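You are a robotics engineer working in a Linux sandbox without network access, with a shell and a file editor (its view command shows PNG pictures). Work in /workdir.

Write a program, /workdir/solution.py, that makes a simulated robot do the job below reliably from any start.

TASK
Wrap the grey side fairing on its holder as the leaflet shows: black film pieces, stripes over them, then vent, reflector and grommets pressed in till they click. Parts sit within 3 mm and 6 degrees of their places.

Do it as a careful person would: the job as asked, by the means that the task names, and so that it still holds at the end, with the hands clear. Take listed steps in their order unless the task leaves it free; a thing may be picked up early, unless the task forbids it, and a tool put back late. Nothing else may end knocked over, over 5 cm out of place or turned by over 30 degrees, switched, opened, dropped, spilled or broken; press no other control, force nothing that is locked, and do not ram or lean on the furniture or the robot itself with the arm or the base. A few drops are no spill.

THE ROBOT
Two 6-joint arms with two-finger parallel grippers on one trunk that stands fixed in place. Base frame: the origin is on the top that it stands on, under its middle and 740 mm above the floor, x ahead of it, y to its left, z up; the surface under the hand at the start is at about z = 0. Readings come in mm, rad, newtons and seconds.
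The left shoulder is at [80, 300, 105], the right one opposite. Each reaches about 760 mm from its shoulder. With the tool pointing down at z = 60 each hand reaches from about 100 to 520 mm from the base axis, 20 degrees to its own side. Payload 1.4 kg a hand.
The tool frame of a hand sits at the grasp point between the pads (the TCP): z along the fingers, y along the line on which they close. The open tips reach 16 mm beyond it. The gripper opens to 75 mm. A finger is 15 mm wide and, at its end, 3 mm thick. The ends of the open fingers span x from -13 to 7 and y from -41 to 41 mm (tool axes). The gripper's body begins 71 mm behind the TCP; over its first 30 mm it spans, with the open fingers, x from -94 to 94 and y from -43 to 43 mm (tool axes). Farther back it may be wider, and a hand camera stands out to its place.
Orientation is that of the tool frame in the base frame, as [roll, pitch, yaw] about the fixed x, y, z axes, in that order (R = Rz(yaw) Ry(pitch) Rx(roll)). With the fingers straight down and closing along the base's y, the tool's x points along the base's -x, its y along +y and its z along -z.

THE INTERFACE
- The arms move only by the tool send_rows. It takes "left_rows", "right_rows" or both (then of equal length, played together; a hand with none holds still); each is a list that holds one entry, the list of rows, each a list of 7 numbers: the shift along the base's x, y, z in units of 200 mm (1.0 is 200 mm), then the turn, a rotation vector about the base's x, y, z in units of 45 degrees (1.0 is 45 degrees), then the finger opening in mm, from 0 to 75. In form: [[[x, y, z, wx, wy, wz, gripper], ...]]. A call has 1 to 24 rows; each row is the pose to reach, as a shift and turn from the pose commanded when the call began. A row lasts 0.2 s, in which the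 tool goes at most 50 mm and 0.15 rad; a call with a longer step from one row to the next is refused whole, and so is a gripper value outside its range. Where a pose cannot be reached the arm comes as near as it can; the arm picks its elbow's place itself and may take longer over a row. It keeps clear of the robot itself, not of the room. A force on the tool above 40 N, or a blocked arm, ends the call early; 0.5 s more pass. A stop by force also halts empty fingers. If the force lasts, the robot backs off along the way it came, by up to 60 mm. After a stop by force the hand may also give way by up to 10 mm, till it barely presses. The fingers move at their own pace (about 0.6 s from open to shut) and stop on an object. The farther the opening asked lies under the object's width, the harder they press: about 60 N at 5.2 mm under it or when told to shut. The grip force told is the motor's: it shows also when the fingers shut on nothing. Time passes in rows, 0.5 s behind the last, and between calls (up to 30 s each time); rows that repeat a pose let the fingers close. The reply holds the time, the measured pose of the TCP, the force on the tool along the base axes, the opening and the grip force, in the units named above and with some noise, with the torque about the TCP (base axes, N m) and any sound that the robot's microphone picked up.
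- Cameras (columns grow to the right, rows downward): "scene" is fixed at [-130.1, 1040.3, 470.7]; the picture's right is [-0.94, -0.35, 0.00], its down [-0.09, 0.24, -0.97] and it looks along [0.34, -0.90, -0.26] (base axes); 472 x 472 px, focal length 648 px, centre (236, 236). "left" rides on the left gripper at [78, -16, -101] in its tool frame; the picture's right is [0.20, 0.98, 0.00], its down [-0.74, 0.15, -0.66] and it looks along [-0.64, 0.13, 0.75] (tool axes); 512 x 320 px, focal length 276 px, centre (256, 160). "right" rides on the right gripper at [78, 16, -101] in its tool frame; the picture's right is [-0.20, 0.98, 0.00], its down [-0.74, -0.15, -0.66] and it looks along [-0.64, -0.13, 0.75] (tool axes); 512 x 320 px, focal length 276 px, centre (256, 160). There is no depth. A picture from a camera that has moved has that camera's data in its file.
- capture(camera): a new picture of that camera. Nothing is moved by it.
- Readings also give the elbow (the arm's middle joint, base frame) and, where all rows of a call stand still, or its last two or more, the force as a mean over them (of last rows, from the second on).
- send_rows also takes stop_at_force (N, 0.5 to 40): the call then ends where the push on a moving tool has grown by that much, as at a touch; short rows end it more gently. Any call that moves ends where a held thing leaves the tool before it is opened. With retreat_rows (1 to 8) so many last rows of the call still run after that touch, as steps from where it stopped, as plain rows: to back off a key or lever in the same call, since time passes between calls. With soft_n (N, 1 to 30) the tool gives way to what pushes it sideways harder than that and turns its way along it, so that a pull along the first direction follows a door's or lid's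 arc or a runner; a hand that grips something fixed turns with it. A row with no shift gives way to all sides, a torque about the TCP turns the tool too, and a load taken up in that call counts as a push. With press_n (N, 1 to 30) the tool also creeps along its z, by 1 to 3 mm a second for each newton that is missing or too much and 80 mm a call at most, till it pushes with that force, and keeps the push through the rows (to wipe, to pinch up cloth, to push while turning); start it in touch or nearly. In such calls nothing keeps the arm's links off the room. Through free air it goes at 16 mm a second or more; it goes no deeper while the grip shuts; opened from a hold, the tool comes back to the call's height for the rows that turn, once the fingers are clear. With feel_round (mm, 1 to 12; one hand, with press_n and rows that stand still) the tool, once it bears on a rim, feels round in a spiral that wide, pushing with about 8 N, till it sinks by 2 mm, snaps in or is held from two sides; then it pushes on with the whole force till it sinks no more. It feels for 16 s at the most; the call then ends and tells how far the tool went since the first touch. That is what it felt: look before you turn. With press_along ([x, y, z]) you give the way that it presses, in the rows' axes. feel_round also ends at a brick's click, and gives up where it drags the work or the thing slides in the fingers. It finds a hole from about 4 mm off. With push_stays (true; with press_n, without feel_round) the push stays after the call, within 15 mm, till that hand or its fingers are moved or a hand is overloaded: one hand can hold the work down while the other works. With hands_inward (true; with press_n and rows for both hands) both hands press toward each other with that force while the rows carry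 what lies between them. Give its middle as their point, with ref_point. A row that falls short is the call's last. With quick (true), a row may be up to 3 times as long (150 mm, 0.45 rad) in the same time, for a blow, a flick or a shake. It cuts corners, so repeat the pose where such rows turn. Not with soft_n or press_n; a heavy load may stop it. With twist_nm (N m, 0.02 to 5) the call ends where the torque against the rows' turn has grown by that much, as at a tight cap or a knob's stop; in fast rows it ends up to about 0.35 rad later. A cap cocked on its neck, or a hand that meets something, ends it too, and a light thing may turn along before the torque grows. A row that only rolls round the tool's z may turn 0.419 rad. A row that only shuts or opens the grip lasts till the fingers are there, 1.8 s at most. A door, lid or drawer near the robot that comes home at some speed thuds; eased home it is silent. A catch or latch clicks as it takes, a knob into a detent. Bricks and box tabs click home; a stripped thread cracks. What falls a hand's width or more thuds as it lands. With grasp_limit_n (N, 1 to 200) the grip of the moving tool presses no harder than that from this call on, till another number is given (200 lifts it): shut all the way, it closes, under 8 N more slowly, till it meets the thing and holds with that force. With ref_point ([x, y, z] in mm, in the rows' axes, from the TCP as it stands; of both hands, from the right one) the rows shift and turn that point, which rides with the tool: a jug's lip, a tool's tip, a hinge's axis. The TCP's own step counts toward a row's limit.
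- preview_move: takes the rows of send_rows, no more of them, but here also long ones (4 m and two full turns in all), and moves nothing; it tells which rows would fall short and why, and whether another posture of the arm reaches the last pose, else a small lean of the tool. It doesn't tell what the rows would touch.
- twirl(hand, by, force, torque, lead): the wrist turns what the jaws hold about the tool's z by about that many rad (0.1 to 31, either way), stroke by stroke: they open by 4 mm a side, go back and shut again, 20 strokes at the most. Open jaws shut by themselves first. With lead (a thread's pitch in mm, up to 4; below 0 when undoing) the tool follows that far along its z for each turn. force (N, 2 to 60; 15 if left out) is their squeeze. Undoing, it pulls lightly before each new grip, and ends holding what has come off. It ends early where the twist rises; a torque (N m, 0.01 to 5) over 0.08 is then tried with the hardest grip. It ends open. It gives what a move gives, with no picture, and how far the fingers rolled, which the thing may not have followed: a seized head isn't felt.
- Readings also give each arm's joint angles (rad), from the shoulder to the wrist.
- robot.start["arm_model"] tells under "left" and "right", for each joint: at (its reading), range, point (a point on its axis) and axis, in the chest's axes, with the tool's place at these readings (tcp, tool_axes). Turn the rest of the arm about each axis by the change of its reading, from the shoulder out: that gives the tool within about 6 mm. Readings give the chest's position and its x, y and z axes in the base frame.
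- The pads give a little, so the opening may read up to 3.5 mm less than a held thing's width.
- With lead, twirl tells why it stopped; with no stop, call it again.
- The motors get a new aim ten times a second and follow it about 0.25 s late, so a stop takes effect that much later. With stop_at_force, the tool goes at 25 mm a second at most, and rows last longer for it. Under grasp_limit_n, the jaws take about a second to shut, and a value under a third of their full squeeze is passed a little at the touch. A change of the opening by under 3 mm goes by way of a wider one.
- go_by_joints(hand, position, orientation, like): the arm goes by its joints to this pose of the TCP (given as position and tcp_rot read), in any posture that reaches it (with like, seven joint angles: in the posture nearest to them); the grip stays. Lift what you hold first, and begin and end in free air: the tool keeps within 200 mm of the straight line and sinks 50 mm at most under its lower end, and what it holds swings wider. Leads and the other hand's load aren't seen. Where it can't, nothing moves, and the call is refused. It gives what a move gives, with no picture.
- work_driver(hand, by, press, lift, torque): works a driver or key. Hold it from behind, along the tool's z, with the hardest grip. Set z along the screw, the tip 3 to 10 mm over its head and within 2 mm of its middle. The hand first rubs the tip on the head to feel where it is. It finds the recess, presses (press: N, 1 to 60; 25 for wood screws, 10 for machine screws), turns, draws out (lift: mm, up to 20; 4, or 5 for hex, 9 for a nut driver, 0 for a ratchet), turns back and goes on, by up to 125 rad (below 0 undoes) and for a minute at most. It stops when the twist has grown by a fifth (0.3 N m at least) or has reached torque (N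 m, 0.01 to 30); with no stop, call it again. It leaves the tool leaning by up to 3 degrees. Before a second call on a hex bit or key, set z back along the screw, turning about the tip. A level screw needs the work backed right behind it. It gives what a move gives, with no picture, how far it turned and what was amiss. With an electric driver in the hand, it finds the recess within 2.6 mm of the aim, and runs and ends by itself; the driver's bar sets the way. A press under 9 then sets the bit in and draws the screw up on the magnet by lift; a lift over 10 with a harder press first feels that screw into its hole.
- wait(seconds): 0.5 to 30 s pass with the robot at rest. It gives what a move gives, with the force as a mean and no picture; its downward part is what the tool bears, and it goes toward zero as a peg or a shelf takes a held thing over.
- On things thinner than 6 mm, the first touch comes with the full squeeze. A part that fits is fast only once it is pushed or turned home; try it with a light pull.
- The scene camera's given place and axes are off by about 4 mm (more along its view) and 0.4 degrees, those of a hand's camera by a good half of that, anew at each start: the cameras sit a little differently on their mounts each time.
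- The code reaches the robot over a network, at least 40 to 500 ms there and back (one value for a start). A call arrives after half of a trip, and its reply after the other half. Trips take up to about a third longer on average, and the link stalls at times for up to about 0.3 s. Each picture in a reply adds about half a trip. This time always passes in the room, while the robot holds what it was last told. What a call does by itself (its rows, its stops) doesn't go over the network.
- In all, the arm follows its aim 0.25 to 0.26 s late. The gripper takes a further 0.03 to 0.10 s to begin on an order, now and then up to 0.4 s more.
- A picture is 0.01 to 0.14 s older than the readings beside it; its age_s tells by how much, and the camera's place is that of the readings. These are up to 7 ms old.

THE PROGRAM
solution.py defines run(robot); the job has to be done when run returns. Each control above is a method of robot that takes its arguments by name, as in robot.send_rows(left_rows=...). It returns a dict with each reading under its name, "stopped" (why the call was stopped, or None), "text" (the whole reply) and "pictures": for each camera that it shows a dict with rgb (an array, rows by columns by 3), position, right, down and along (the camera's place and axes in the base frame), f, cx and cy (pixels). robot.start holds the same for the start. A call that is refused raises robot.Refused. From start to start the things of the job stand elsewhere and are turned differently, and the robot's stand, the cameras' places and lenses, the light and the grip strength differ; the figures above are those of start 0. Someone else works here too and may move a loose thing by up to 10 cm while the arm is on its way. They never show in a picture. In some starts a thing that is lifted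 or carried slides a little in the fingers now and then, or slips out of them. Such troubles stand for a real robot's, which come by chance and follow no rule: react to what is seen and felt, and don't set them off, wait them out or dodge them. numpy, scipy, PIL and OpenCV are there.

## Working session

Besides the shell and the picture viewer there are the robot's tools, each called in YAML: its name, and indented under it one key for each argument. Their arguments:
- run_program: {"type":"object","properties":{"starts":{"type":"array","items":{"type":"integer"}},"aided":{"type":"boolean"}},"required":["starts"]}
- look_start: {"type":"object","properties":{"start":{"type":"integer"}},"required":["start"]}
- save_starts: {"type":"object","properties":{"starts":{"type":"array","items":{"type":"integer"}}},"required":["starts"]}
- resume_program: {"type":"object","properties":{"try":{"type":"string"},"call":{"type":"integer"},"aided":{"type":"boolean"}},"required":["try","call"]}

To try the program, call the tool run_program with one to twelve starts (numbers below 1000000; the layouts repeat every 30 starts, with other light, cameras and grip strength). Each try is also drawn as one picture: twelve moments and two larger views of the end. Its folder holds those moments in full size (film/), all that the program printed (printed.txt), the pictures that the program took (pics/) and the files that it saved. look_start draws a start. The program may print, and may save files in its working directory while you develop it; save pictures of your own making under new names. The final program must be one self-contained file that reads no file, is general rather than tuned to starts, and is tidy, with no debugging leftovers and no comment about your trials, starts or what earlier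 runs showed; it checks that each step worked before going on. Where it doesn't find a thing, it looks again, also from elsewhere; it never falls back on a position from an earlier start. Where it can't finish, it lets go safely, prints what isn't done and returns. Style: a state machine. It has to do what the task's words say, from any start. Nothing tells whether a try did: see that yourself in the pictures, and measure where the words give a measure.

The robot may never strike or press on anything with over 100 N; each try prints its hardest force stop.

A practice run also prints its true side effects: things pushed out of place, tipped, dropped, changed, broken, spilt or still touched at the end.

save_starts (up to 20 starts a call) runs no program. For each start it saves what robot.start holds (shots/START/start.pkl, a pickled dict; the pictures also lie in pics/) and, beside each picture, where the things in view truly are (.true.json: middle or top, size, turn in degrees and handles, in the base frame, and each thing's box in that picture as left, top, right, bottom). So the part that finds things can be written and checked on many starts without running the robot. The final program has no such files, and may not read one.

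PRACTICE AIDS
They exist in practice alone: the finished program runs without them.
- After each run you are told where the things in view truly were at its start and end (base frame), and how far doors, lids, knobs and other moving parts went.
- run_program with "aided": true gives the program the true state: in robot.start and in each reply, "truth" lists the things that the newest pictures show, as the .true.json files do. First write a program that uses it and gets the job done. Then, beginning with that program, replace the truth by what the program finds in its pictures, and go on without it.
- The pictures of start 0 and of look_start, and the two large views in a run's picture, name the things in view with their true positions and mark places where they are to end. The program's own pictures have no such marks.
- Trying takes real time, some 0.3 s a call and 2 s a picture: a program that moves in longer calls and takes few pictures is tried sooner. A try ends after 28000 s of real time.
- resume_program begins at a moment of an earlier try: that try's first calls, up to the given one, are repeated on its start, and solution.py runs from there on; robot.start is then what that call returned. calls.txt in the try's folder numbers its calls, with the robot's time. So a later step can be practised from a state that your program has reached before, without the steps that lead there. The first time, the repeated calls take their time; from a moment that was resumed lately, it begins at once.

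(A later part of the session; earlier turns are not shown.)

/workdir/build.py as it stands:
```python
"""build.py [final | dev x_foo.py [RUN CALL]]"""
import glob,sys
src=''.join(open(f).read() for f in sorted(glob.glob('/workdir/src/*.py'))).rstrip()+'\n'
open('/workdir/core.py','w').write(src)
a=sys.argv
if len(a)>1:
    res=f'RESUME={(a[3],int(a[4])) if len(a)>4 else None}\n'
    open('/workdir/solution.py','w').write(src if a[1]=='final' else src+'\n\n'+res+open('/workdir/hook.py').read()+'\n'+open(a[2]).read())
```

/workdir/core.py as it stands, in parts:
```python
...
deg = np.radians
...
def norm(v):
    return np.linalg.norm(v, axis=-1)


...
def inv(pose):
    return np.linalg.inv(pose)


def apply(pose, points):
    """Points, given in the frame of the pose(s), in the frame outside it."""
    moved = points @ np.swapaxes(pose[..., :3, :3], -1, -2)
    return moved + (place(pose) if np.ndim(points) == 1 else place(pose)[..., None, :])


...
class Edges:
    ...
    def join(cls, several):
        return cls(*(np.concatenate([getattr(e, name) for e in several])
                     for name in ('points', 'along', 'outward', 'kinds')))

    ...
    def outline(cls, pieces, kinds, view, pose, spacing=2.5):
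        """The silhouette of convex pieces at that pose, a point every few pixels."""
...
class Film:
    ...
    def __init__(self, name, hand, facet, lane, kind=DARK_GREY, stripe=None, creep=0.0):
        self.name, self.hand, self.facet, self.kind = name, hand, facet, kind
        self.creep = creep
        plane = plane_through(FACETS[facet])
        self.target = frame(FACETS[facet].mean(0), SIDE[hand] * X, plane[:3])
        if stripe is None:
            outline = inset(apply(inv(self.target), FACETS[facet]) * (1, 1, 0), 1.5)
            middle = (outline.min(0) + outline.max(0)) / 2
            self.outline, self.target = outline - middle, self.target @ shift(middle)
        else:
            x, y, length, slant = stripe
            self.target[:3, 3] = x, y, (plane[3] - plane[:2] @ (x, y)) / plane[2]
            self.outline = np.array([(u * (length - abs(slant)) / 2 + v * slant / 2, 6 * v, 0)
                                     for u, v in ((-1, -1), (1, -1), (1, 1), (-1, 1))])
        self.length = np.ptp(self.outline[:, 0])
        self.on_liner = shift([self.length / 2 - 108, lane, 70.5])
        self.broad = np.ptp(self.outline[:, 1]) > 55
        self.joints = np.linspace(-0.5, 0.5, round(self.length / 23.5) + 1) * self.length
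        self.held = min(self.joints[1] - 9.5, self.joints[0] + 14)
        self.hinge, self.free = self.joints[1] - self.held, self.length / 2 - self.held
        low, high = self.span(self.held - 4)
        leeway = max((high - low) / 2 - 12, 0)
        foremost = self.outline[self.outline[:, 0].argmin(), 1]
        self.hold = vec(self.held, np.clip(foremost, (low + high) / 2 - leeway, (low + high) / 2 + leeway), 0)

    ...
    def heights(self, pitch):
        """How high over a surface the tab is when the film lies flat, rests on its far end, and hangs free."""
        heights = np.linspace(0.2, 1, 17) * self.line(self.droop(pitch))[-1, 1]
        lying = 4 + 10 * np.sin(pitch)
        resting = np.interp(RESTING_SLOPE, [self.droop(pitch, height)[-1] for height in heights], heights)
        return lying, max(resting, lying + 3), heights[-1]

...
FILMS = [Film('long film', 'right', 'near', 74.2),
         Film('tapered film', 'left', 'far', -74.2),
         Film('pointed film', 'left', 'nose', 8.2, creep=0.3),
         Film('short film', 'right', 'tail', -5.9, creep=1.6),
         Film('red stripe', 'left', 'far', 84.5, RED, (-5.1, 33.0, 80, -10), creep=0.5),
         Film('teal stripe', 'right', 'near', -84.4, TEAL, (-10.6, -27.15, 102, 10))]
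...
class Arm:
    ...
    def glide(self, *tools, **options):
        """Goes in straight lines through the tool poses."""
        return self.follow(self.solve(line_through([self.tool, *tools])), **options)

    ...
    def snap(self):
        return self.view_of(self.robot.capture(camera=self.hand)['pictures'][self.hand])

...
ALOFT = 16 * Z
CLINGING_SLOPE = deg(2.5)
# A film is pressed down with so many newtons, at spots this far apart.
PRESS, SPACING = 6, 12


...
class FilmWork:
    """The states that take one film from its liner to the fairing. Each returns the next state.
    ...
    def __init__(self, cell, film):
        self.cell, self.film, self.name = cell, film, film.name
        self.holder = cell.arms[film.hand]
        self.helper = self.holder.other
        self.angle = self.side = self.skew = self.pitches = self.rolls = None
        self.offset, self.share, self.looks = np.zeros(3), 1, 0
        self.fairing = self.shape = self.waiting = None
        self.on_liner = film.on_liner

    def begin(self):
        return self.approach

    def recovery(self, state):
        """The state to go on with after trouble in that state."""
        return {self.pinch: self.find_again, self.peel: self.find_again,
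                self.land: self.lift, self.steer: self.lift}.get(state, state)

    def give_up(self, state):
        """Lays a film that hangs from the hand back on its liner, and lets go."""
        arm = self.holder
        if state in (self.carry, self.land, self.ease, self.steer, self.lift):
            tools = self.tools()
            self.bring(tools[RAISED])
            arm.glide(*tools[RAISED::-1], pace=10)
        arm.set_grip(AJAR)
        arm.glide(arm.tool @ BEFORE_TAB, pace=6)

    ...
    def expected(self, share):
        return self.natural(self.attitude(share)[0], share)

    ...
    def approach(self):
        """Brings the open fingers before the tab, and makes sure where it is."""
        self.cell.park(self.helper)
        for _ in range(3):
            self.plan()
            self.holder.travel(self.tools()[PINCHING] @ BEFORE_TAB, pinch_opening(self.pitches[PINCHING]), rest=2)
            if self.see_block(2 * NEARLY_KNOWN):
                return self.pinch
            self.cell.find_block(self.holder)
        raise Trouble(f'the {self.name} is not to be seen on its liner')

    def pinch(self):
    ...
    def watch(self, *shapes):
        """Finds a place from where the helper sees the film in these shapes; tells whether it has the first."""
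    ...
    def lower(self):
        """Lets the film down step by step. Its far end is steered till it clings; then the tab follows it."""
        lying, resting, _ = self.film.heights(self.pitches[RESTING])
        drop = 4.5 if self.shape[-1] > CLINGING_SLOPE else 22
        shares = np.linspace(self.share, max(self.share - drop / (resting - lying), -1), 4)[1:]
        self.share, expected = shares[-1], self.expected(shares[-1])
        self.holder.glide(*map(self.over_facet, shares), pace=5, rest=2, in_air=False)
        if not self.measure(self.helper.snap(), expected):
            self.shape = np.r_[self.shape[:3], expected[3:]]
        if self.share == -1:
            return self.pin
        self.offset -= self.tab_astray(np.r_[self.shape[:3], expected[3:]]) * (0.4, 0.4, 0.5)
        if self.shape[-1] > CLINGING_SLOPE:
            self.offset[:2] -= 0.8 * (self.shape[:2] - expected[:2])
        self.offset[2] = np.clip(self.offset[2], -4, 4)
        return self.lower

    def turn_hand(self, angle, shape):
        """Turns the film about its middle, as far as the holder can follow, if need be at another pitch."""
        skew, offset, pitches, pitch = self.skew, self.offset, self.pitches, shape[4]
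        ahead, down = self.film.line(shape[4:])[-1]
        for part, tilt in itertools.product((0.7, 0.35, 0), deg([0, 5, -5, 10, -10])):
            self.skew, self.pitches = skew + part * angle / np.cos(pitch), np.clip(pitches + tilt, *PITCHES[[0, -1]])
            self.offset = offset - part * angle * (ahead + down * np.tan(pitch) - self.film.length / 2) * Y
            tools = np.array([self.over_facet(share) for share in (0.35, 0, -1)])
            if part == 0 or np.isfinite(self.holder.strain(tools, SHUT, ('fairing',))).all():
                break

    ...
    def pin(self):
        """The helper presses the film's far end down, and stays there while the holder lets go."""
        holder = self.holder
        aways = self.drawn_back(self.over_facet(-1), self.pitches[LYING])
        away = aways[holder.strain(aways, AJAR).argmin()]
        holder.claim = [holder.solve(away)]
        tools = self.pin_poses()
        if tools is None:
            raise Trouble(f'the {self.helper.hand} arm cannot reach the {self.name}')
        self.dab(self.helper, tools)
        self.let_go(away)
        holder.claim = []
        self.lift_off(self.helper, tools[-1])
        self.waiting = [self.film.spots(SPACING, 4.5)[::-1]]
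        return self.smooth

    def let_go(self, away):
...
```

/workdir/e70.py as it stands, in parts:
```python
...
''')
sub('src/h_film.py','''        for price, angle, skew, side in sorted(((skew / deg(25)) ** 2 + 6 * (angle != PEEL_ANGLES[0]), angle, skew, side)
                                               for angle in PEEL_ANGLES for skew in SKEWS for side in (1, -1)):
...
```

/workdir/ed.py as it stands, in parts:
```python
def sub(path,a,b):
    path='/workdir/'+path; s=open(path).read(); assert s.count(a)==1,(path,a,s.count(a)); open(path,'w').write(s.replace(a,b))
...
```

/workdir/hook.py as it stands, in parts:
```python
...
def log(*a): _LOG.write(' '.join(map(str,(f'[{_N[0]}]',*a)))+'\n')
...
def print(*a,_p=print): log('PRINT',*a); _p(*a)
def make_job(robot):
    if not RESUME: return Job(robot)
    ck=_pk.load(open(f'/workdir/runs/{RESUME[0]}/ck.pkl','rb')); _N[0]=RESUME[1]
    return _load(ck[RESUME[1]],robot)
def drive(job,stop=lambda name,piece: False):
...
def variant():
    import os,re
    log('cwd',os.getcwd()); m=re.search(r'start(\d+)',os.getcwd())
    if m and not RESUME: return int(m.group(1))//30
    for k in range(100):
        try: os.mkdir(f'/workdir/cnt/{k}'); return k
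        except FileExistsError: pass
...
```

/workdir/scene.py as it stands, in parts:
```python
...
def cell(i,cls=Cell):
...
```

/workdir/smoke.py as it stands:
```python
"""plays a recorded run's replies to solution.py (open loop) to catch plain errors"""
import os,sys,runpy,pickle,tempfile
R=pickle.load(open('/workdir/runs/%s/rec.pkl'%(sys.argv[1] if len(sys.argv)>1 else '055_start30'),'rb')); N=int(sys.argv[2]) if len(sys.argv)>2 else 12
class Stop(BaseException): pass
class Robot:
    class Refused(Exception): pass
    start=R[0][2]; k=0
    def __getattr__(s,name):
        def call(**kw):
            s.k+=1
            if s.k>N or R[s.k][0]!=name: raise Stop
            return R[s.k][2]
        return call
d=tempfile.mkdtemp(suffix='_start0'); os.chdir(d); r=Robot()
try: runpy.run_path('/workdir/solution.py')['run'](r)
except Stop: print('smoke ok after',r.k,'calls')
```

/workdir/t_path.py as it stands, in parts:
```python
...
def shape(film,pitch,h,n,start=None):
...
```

```bash
cd /workdir && cat > lo.py <<'E'
import sys,glob,re
name=sys.argv[1]
for d in sorted(sum((glob.glob(f'runs/{p}_*') for p in sys.argv[2:]),[])):
    try: L=open(d+'/log.txt').read().split('\n')
    except Exception: continue
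    on=False; out=[]; last=''
    for l in L:
        if 'STATE' in l: on=name in l
        m=re.search(r'meas S(\S+) r(\d+) tip\s+(\S+)\s+(\S+) tab\s+(\S+)\s+(\S+)\s+(\S+) hd\s+(\S+) sl\s+(\S+)',l)
        if on and m:
            s=float(m[1]); e=f'{float(m[3]):+.1f}/{m[9]}'
            if s==0: last=f'r{m[2]} '+e
            elif s<0: out.append(e)
        if 'FINAL '+name in l:
            print(d[5:].ljust(14),last.ljust(12),' '.join(out).ljust(75),'=>',re.search(r'\[ *(-?[\d.]+ +-?[\d.]+ +-?[\d.]+) *\] corner',l)[1]); out=[]
E
python3 lo.py long 063 055 052 046; python3 lo.py taper 063 055 046
```

```text
046_start0     r6 +0.2/11                                                                               => 1.79 -1.38 -1.6
046_start20    r7 +0.2/11                                                                               => -1.63 -1.69  1.1
046_start6     r3 -0.3/13                                                                               => -1.19  1.1  -1.52
046_start61    r8 +0.4/8                                                                                => 3.15 4.89 4.92
046_start67    r1 +0.1/10                                                                               => 1.14  3.89 -2.84
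046_start86    r3 +0.3/9                                                                                => 0.04  1.63 -0.71
052_start0     r2 +0.5/16   -2.1/0 -2.3/-0 -1.9/-1 -1.7/-1                                              => -1.76  1.46  0.32
052_start20    r3 +0.2/12   -1.2/0 -1.0/-0 -1.0/-0 -0.8/-1                                              => -0.32  0.58 -0.79
052_start6     r3 -0.4/11   -2.0/0 -1.9/-1 -1.9/-1 -1.7/-1                                              => -1.1   0.7  -0.47
052_start61    r12 +0.5/13  -0.4/0 -0.3/-1 +0.1/-1 +0.1/-1                                              => 0.36 0.88 0.74
052_start67    r3 -0.0/13   -4.5/0 -4.3/-1 -4.1/-1 -3.9/-1 -3.9/-1                                      => -3.54  1.69 -0.14
052_start74    r1 -0.1/12   -1.0/0 -2.7/-1 -2.6/-1 -2.4/-1                                              => -1.65 -0.24  0.13
052_start9     r5 +0.7/10   -1.5/0 -2.2/-1 -2.3/-1 -1.9/-1                                              => -1.42 -0.67 -0.87
055_start13    r1 -0.4/10   -1.5/6 +0.2/3 -0.0/1 -0.1/-0 -0.0/-1 +0.4/-1 +0.5/-1                        => 0.92  0.95 -0.11
055_start60    r3 -0.4/13   -0.6/8 -0.4/5 -1.1/1 -1.2/-1 -1.0/-0 -0.7/-1 -0.6/-1                        => -0.35 -0.41 -0.69
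055_start61    r4 -0.0/13   +0.1/9 -0.3/5 -0.3/1 -0.6/-0 -0.5/-1 -0.2/-1 -0.3/-1                        => 0.12 -0.19  0.04
055_start69    r2 +0.4/10   -0.3/7 -1.0/2 -2.6/-0 -2.5/-1 -2.2/-1 -2.4/-1                               => -1.92 -0.64  0.04
063_start1022  r3 +0.3/13   +0.6/8 -0.3/4 +0.3/1 -1.6/-1 -1.4/-1 -1.2/-1 -0.9/-1                        => -0.68 -0.46  0.08
063_start1023  r4 +0.5/11   -0.9/8 +0.6/5 -0.5/1 -0.5/-1 -0.3/-1 -0.1/-1 +0.1/-1                        => 0.6  -0.73 -0.33
063_start1027  r5 -0.7/14   +0.2/9 +0.2/5 -0.1/1 -0.6/-0 -0.2/-1 +0.1/-1 +0.2/-1                        => 0.9   1.18 -0.51
063_start1028  r10 +1.2/14  -0.7/8 +0.3/5 +1.1/1 -0.4/-1 -0.3/-1 -0.2/-1 -0.1/-1                        => 0.44  1.29 -0.09
063_start1029  r2 +0.2/11   -1.1/7 +0.9/4 +0.3/1 -0.0/-0 -0.0/-0 +0.1/-0 +0.1/-0                        => 0.58 -0.18  0.3
063_start1033  r3 -0.3/10   -1.4/5 -1.4/2 -2.6/-0 -2.8/-1 -2.4/-1 -2.2/-1                               => -1.8  -0.34 -0.5
063_start1041  r5 -0.2/11   -2.1/6 -0.5/3 -0.1/1 -1.5/-1 -1.4/-1 -1.1/-1 -1.1/-1                        => -0.67  0.15 -0.43
063_start1043  r2 -0.4/12   -1.1/7 -0.6/4 -0.8/1 -0.8/-1 -0.7/-1 -0.6/-1 -0.4/-1                        => -0.16  0.11 -0.81
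063_start1045  r5 -0.2/11   -1.2/9 -0.0/5 +0.1/1 +0.2/-0 +0.3/-1 +0.4/-1 +0.4/-1                        => 0.75  0.27 -0.46
063_start1046  r5 +0.9/11   +0.4/9 +0.5/6 +0.4/1 -0.5/-1 -0.5/-0 -0.4/-1 -0.5/-0                        => -0.28  0.15 -0.29
063_start1047  r2 -0.7/11   -1.2/8 -1.0/4 -1.0/1 -1.1/-1 -1.0/-1 -0.6/-1 -0.7/-1                        => -0.05 -0.47 -0.89
063_start1049  r4 +0.3/11   -0.9/8 -1.4/4 +0.8/1 -1.2/-1 -1.1/-1 -1.0/-1 -1.0/-1                        => 0.05  0.64 -0.71
046_start30    r8 -0.4/11                                                                               => -2.47 -1.01 -0.01
046_start35    r2 -0.5/10                                                                               => -1.59 -0.58  0.91
046_start40    r6 -0.9/10                                                                               => -2.56 -1.15  0.97
046_start55    r4 -0.8/12                                                                               => -0.32 -1.48 -1.05
055_start30    r7 -0.2/13   -1.2/8 +2.2/4 -0.8/1 -1.6/-1 -1.5/0 -1.4/0                                  => -1.26 -0.61  0.39
055_start39    r7 -0.9/15   +3.0/7 -1.6/7 -0.9/1 +0.3/-1 +0.2/-0 +0.2/-0                                => 0.26 1.18 0.3
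055_start44    r4 +0.1/13   -0.2/10 +0.3/6 +0.8/1 +0.7/-1 +0.7/-0 +0.2/0                                => 0.7  -1.45  0.55
055_start51    r4 +0.6/13   +0.5/7 +0.1/4 +0.0/1 -1.0/-1 -1.0/-0 -1.1/-1                                => -0.68 -1.52 -0.82
055_start55    r7 -0.7/13   -1.0/12 -0.4/8 +0.3/1 +0.4/-1 +0.5/-0 +0.6/-0                               => 0.99 -1.19  0.
055_start56    r1 -0.1/12   -0.2/9 +0.7/5 +0.3/1 -0.2/-1 -0.1/-0 -0.3/-0                                => -0.01  0.48  0.83
063_start1022  r4 -0.4/13   +0.2/8 +2.4/3 -0.8/1 -1.2/-1 -1.1/-0 -1.2/-1                                => -0.56 -1.84  0.35
063_start1023  r6 +0.8/11   +1.2/6 +0.6/4 -0.5/1 -0.9/-1 -0.8/-1 -1.0/-1                                => -0.48 -0.49  0.25
063_start1027  r8 -0.1/8    -0.8/7 -0.2/2 +0.0/-1 +0.4/-1 +0.1/-0                                       => 0.47 -0.29  0.63
063_start1028  r3 -0.8/9    -1.1/6 -0.9/4 +0.9/0 -0.7/-1 -0.6/-1 -0.7/-1                                => 0.14 -0.63  0.84
063_start1029  r12 +0.5/14  +1.1/10 +0.6/7 +0.1/1 +0.3/-0 +0.7/0 +0.5/-0                                => 0.14 0.87 1.86
063_start1033  r4 -0.8/10   -1.4/5 +0.7/1 +0.5/-1 +0.7/-1 +0.5/-1 +0.5/-1                               => 1.5  -1.5  -0.05
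063_start1041  r4 +0.0/13   +0.3/10 -0.4/4 -0.6/1 +1.0/-1 +1.1/-0 +0.6/-1                               => 1.19 -1.06 -0.15
063_start1043  r6 +0.2/12   +2.2/8 +0.3/4 -0.1/1 -0.6/-1 -0.6/-0 -0.7/-0                                => -0.09 -0.45  0.07
063_start1045  r5 -0.0/10   -0.5/6 +0.2/3 +0.7/0 +0.2/-1 +0.0/-1 +0.1/-1                                => 0.41 -1.43  1.01
063_start1046  r10 +0.0/13  +0.6/7 +0.9/5 -0.5/0 -0.8/-1 -0.6/-0 -0.9/-0                                => 0.05 -1.49 -0.38
063_start1047  r3 -0.6/10   -1.6/7 -0.4/5 +0.5/0 -0.1/-1 +0.1/-1 +0.1/-1                                => 0.54 -0.75  0.19
063_start1049  r4 -0.8/12   -1.0/8 -0.0/5 +0.7/1 +2.2/-1 +2.4/-0 +1.6/-0                                => 2.01 -0.59  0.97
```

```bash
cd /workdir && python3 ev70.py | cut -c1-200; OMP_NUM_THREADS=1 python3 meas.py 070 1050:268,-191 1052:318,-40 1053:318,-41 1054:318,-40 1055:318,-90 1056:318,-41 1057:318,-240 1058:318,-89 1059:318,59 1060:318,-89 1061:318,-41
```

```text
{'vent': array([ 2.7, 21.4]), 'reflector': array([  2.8, -27.4]), 'grommet 1': array([ 68.3, -29.4]), 'grommet 2': array([  10.5, -122. ]), 'grommet 3': array([-68. ,  52.4])}
1050 [ 267.3 -191.3] long +0.2,+0.5,+0 |0.5|  tapered -1.7,-0.5,+0 |1.8|  pointed -1.7,-3.7,+1 |4.1|  short +0.5,-0.4,+0 |0.7|  red +0.7,+0.2,+1 |0.7|  teal -1.1,-0.3,+0 |1.2|
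1051 [316.3  60.4] long +1.2,-0.2,+0 |1.2|  tapered +0.2,-2.2,+5 |2.2|  pointed -1.7,-2.4,+0 |2.9|  short +0.5,-2.1,-1 |2.2|  red +0.7,-1.5,+1 |1.6|  teal -1.2,+0.0,+0 |1.2|
1052 [316.3 -40.6] long +0.2,+3.8,+0 |3.8|  tapered -1.8,-2.2,+1 |2.8|  pointed -0.7,-3.4,+0 |3.4|  short +2.5,-2.1,+0 |3.2|  red +0.7,-0.5,+1 |0.8|  teal -0.2,+0.0,+0 |0.2|
1053 [317.9 -41.2] long +0.6,+1.4,+0 |1.5|  tapered -2.4,-0.6,+0 |2.4|  pointed -2.3,-1.8,+0 |2.9|  short +0.9,+0.5,+0 |1.0|  red +0.1,+1.1,+1 |1.1|  teal -0.8,-0.4,+0 |0.9|
1054 [317.6 -40.6] long -0.1,-1.2,+0 |1.2|  tapered -2.0,-2.2,+1 |3.0|  pointed -2.0,-1.4,+0 |2.4|  short +0.2,-2.1,-1 |2.1|  red ---  teal -1.5,+0.0,+0 |1.5|
1055 [317.3 -90.6] long +0.2,+3.8,+0 |3.8|  tapered -1.8,-1.2,+0 |2.1|  pointed -2.7,-0.4,+0 |2.7|  short +2.5,-0.1,+0 |2.5|  red ---  teal -2.2,+1.0,+0 |2.4|
1056 [318.1 -41.2] long -0.6,+0.4,+0 |0.8|  tapered -2.6,+0.4,+1 |2.6|  pointed -3.5,-1.8,+0 |3.9|  short ---  red -0.1,+0.1,+1 |0.2|  teal +0.0,+0.6,+0 |0.6|
1057 [ 317.5 -240.8] long +1.0,+2.0,+0 |2.2|  tapered -2.0,-1.0,+0 |2.2|  pointed -2.9,-2.2,+0 |3.6|  short +1.3,-0.9,+0 |1.6|  red -0.5,+1.7,+1 |1.8|  teal -1.4,+0.2,+0 |1.4|
1058 [317.5 -89.6] long -0.0,+1.8,+0 |1.8|  tapered -1.0,-0.2,+0 |1.0|  pointed -1.9,-3.4,+1 |3.9|  short +0.3,-1.1,+0 |1.1|  red -0.5,-0.5,+1 |0.7|  teal -1.4,+0.0,+0 |1.4|
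1059 [317.3  58.4] long +1.2,+0.8,+0 |1.4|  tapered +0.2,-0.2,+0 |0.3|  pointed -2.7,-2.4,+0 |3.6|  short +0.5,-0.1,+0 |0.5|  red -0.3,+0.5,+1 |0.6|  teal -0.2,+0.0,+1 |0.2|
1060 [316.3 -89.6] long +0.2,+0.8,+0 |0.8|  tapered -1.8,-0.2,+1 |1.8|  pointed -2.7,-3.4,+0 |4.3|  short ---  red +0.7,-0.5,+1 |0.8|  teal -1.2,+0.0,+0 |1.2|
1061 [316.7 -41.6] long +0.7,+0.8,+0 |1.1|  tapered -1.2,-1.2,+1 |1.7|  pointed -1.1,-2.4,+0 |2.6|  short +0.1,-2.1,-1 |2.1|  red +0.3,+0.5,+1 |0.6|  teal -0.6,+0.0,+0 |0.6|
1050 long  -1.3,-0.3 -0.9d t+0 (0.81)#155 | taper -0.2,-0.2 +0.6d t-0 (0.71)#252 | point +1.0,+1.5 -0.3d t-1 (0.80)#318 | short +0.7,+0.5 +1.1d t-1 (0.80)#385 | red s +0.4,+0.5 +0.5d t+1 (0.73)#439 | teal  +0.1,+0.2 +0.5d t+1 (0.88)#496
1052 long  +2.3,+1.0 -0.7d t+0 (0.77)#155 | taper +6.4,-0.5 +1.5d t+0 (0.63)#240 | point +0.6,+0.0 +0.3d t-1 (0.88)#308 | short -0.5,-0.3 +1.0d t-1 (0.80)#376 | red s -0.7,+0.4 -0.6d t+1 (0.80)#432 | teal  +0.2,+0.3 -0.2d t+1 (0.82)#488
1053 long  +0.2,+0.1 -0.3d t+0 (0.84)#169 | taper +5.6,-0.4 +1.4d t+0 (0.63)#256 | point -0.1,-0.2 -0.3d t-1 (0.90)#320 | short +1.2,+0.3 +0.3d t-1 (0.82)#384 | red s -0.6,+0.1 -0.1d t+1 (0.76)#441 | teal  -0.4,+0.4 -0.5d t+1 (0.86)#500
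1054 long  -3.0,+0.2 -0.8d t+0 (0.81)#152 | taper +1.4,-1.2 +1.1d t-0 (0.74)#235 | point -0.6,-0.8 +1.4d t-0 (0.87)#308 | short -1.4,+0.6 +3.6d t-2 (0.83)#377 | red s -0.1,-0.0 -0.0d t+1 (0.81)#438 | teal  +0.5,+1.0 +0.4d t+1 (0.90)#494
1055 long  +2.3,-0.2 +0.6d t+0 (0.86)#158 | taper +0.9,-0.7 +0.6d t-0 (0.75)#248 | point -0.9,-1.3 +1.8d t+0 (0.80)#313 | short +0.1,-1.2 +1.2d t-1 (0.80)#376 | red s -0.2,+0.8 -0.0d t+1 (0.74)#431 | teal  +0.5,+0.8 +0.2d t+0 (0.93)#487
1056 long  -0.0,+1.1 +0.0d t+0 (0.88)#162 | taper -0.0,-1.1 +1.2d t-0 (0.67)#245 | point -0.1,-1.5 +1.5d t+0 (0.85)#312 | short -0.2,-0.2 +0.8d t-0 (0.79)#378 | red s -0.6,+0.4 -0.0d t+1 (0.76)#441 | teal  +0.1,-0.7 +0.2d t+0 (0.83)#494
1057 long  +0.8,-0.6 +0.0d t+0 (0.80)#159 | taper +1.4,-0.2 +1.1d t-0 (0.63)#238 | point +0.1,-0.1 +0.2d t-1 (0.87)#307 | short +0.0,-0.1 -0.1d t-0 (0.80)#394 | red s -1.6,-0.1 -0.4d t+1 (0.64)#451 | teal  -0.1,-0.3 -0.5d t+1 (0.80)#507
1058 long  +0.3,+0.4 -0.6d t+0 (0.82)#155 | taper -0.3,+0.2 +1.3d t-0 (0.77)#235 | point +0.5,-0.4 -0.0d t-1 (0.86)#301 | short +0.5,+0.8 +1.2d t-1 (0.80)#364 | red s -0.2,-0.7 +0.5d t+1 (0.78)#419 | teal  +0.1,+1.2 +0.1d t+1 (0.90)#477
1059 long  -0.8,-0.4 -0.7d t-0 (0.81)#165 | taper -0.3,+1.6 +1.2d t+0 (0.54)#262 | point +0.9,-0.9 +0.8d t-1 (0.81)#334 | short +0.4,+0.6 +0.4d t-1 (0.76)#399 | red s -0.4,-0.6 +0.0d t+1 (0.82)#455 | teal  -0.7,-0.7 +0.5d t+1 (0.90)#508
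1060 long  +0.4,+0.5 -0.2d t+0 (0.82)#156 | taper +0.1,-0.3 +2.5d t-0 (0.66)#235 | point +0.7,-0.8 +1.1d t-1 (0.85)#300 | short -0.9,+1.6 -0.9d t-0 (0.79)#368 | red s -0.7,+0.5 -0.5d t+0 (0.80)#422 | teal  +0.4,+0.4 -0.4d t+0 (0.89)#475
1061 long  -0.9,-0.0 +0.1d t+0 (0.82)#172 | taper +0.5,+0.0 +1.8d t-0 (0.75)#249 | point -0.1,-0.2 +0.1d t-1 (0.92)#312 | short -0.9,+1.1 +1.6d t-1 (0.80)#388 | red s -0.5,+0.2 +0.4d t+1 (0.76)#443 | teal  -0.2,-0.3 +0.4d t+0 (0.83)#500
```

```bash
cd /workdir && sed -n 80,120p hook.py && cat ed.py && python3 - <<'E'
from ed import sub
p='src/h_film.py'
sub(p,'''CLINGING_SLOPE = deg(2.5)
''','''CLINGING_SLOPE = deg(2.5)
# A long film whose far end has clung farther off than this is peeled up again, so many times at the most.
NEAR_ENOUGH, RELAYINGS = 1.5, 3
''')
sub(p,'''        self.on_liner = film.on_liner

''','''        self.on_liner = film.on_liner
        self.relayings = RELAYINGS if film.long else 0

''')
sub(p,'''        drop = 4.5 if self.shape[-1] > CLINGING_SLOPE else 22
''','''        sliding = self.shape[-1] > CLINGING_SLOPE
        just_clinging = self.relayings and not sliding and self.share > -0.25
        drop = 4.5 if sliding else 12 if just_clinging else 22
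''')
sub(p,'''            return self.pin
        self.offset -=''','''            return self.pin
        if just_clinging and norm(self.shape[:2] - expected[:2]) > NEAR_ENOUGH:
            return self.loosen
        self.offset -=''')
sub(p,'''    def turn_hand(self''','''    def loosen(self):
        """Peels the clinging far end up again, to steer it anew."""
        shares = np.r_[np.linspace(self.share, 0.75, 9)[1:], 0.55, 0.35]
        self.share, self.looks, self.relayings = shares[-1], 0, self.relayings - 1
        self.holder.glide(*map(self.over_facet, shares), pace=5, rest=2, in_air=False)
        return self.steer

    def turn_hand(self''')
sub(p,'''        self.waiting = [self.film.spots(SPACING, 4.5)[::-1]]
        return self.smooth
''','''        self.waiting = [np.vstack([self.film.spots(SPACING, 4.5)[::-1], *self.tabs_beneath()])]
        return self.smooth

    def tabs_beneath(self):
        """Spots on the tab of the film under a stripe, which may spring up while the stripe is laid."""
        for film in FILMS:
            if film.facet == self.film.facet and film.name in self.cell.done:
                spots = film.spots(SPACING, 4.5)[::-1]
                yield apply(inv(self.lying) @ self.cell.done[film.name], spots[spots[:, 0] < film.joints[1] + 8])
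''')
sub(p,'''        if state in (self.carry, self.land, self.ease, self.steer, self.lift):''','''        if state in (self.carry, self.land, self.ease, self.steer, self.loosen, self.lift):''')
sub(p,'''                self.land: self.lift, self.steer: self.lift}''','''                self.land: self.lift, self.steer: self.lift, self.loosen: self.lift}''')
sub('src/d_things.py','''        self.broad = np.ptp(self.outline[:, 1]) > 55
''','''        self.broad, self.long = np.ptp(self.outline[:, 1]) > 55, self.length > 130
''')
E
python3 build.py && python3 - <<'E'
import core as c, numpy as np
for f in c.FILMS:
    print(f.name, round(f.length), f.long, [np.round(f.heights(c.deg(p)),1) for p in (25,35,45)])
for f in c.FILMS[:2]:
    s=f.spots(12,4.5)[::-1]; print(f.joints[:2], s[s[:,0]<f.joints[1]+8].round(1)[:,:2].tolist(), f.outline[:,:2].round(1).tolist())
E
```

```text
def variant():
    import os,re
    log('cwd',os.getcwd()); m=re.search(r'start(\d+)',os.getcwd())
    if m and not RESUME: return int(m.group(1))//30
    for k in range(100):
        try: os.mkdir(f'/workdir/cnt/{k}'); return k
        except FileExistsError: pass
def half_survey(c,hand):
    for arm in c.arms.values():
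        up = shift(75 * Z) @ arm.tool; outward = unit(np.cross(Z, place(up) - shoulder(arm.hand)))
        arm.glide(frame(place(up), up[:3, 0], apply(turn(outward, deg(-20)), -Z)))
    arm=c.arms[hand]; c.park(arm.other); c.calibrate(arm); c.find_block(arm); del c.bench.solids['unknown']
watch(Search,'examine',lambda r,s,part,p: log('examine',part.name,p.round(),None if r[0] is None else (r[0].name,place(r[1]).round(1),'tilt %.0f'%np.degrees(np.arccos(np.clip(r[1][2,2],-1,1))))))
watch(Search,'scan',lambda r,s,a,b: log('scan unseen',s.unseen.sum(),[(x[1].name[0],*x[0][:2].round().astype(int).tolist(),round(float(x[2]),1)) for x in s.blobs]))
watch(PartWork,'plan',lambda r,s: log('plan',s.name,s.arm.hand,s.hole,'cost %.1f lean %.0f roll %.0f op %.0f'%(s.pick.cost,np.degrees(s.pick.lean),np.degrees(s.pick.roll),s.pick.opening),'pick z',s.taking[:3,2],'x',s.taking[:3,0],'place z',(s.goal@s.grasp)[:3,2],'x',(s.goal@s.grasp)[:3,0],place(s.goal).round()))
watch(PartWork,'in_hand',lambda r,s,v: log('in_hand',r,'tips',place(s.grasp).round(1),'turn',np.degrees(rotvec(s.grasp@inv(s.pick.grasp))).round(),'opening',s.arm.opening))
watch(PartWork,'touch',lambda r,s: log('touch tips',place(s.grasp).round(1),'at',place(s.held_pose()).round(1),'goal',place(inv(s.seat)@inv(s.cell.fairing)@s.goal).round(1)))
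watch(globals(),'locate_part',lambda r,v,p,g,*a: log('locate',None if r[0] is None else ((place(r[0])-place(g))@v.tool[:3,:3]).round(1),r[1],'BLIND' if r[0] is g else ''))
_JOB=[]
def _pushlog(r,s,f,*a,**k):
    w=_JOB[0].queue[0]
    if f.any(): log('push',f[2],'force',s.force,'part-goal',place(inv(w.goal)@s.tool@inv(w.grasp)),'op',s.opening,s.heard)
watch(Arm,'push',_pushlog)
watch(PartWork,'move_part',lambda r,s,p: log('probe',place(p[-1])[:2],'->',r,'turn',np.degrees(rotvec(s.held_pose())),'F',s.arm.force,s.arm.heard))
watch(FilmWork,'rock_loose',lambda r,s,t: log('rock_loose',r,'lag %.1f'%norm(s.holder.lag())))
def _letgo(s,away,f=FilmWork.let_go):
    s.holder.snap(); f(s,away); log('let_go lag',s.holder.lag()@s.target[:3,:3],'helper',s.helper.lag()@s.target[:3,:3]); s.holder.snap()
FilmWork.let_go=_letgo
def _peel(s,f=FilmWork.peel):
    r=f(s); return r
def _pinch(s,f=FilmWork.pinch):
    r=f(s); s.holder.snap(); return r
_pinch.__name__='pinch'; FilmWork.pinch=_pinch
def sub(path,a,b):
    path='/workdir/'+path; s=open(path).read(); assert s.count(a)==1,(path,a,s.count(a)); open(path,'w').write(s.replace(a,b))
def cut(path,a,b,new):
    path='/workdir/'+path; s=open(path).read(); assert s.count(a)==1,(path,a,s.count(a)); i=s.index(a); j=s.index(b,i) if b else len(s); open(path,'w').write(s[:i]+new+s[j:])
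long film 166 True [array([  8.2,  86.8, 141.5]), array([  9.7,  91.4, 144.3]), array([ 11.1,  95.6, 146.8])]
tapered film 156 True [array([  8.2,  78.5, 132.1]), array([  9.7,  83.3, 135.3]), array([ 11.1,  87.6, 138. ])]
pointed film 76 False [array([ 8.2, 16.7, 38.1]), array([ 9.7, 19.4, 44.6]), array([11.1, 21.8, 50.1])]
short film 61 False [array([ 8.2, 13.5, 25.3]), array([ 9.7, 16. , 32.1]), array([11.1, 18.3, 37.9])]
red stripe 80 False [array([ 8.2, 19. , 40.8]), array([ 9.7, 22.4, 47.8]), array([11.1, 25.5, 53.7])]
teal stripe 102 False [array([ 8.2, 29.1, 67.4]), array([ 9.7, 33.4, 73.2]), array([11.1, 37.5, 78.1])]
[-82.93434902 -59.23882073] [[-56.0, 13.6], [-56.0, 4.2], [-56.0, -5.2], [-56.0, -14.6], [-67.2, -5.2], [-67.2, 1.1], [-67.2, 7.5], [-78.4, 2.8]] [[47.4, -21.3], [82.9, 3.0], [74.9, 13.1], [-50.1, 21.3], [-82.9, 3.4], [-53.4, -21.3]]
[-78.23724689 -55.88374778] [[-51.0, 6.9], [-51.0, -4.5], [-51.0, -15.9], [-62.4, -10.0], [-62.4, 0.4], [-73.7, -4.4]] [[47.5, -20.4], [78.2, 4.1], [-35.4, 20.4], [-78.2, -4.2], [-53.4, -20.4]]
```

```bash
cd /workdir && cat > x_relay.py <<'E'
LIMITS[:]=[13,330]
def truth(arm):
    return [(t['name'][:9],t['centre'],t['yaw'],t['tilt'],t['foot_top_z']) for t in arm.reply.get('truth') or [] if ('fairing' in t['name'] or 'film' in t['name']) and t['foot_top_z'][0]<50]
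def loosen(s):
    global NEAR_ENOUGH
    log('RES before',truth(s.helper))
    shares=np.r_[np.linspace(s.share,0.75,9)[1:],0.55,0.35]
    s.share,s.looks,s.relayings=shares[-1],0,s.relayings-1
    if s.relayings<=1: NEAR_ENOUGH=1.5
    if s.relayings==2:
        for part in np.split(shares,[3,6,8]):
            s.holder.glide(*map(s.over_facet,part),pace=5,rest=1,in_air=False); s.helper.snap(); log('RES up %.2f'%part[-1],truth(s.helper))
    else:
        s.holder.glide(*map(s.over_facet,shares),pace=5,rest=2,in_air=False)
    return s.steer
FilmWork.loosen=loosen
watch(FilmWork,'check',lambda r,s: log('RES end',truth(s.helper)))
@dev
def run(robot):
    global SPACING,NEAR_ENOUGH
    job=make_job(robot); v=variant()%2
    SPACING=16; NEAR_ENOUGH=-1
    job.queue[1:]=[job.queue[2],job.queue[5]] if v else [job.queue[1],job.queue[6]]
    drive(job)
E
python3 build.py dev x_relay.py && python3 smoke.py
```

```text
smoke ok after 13 calls
```

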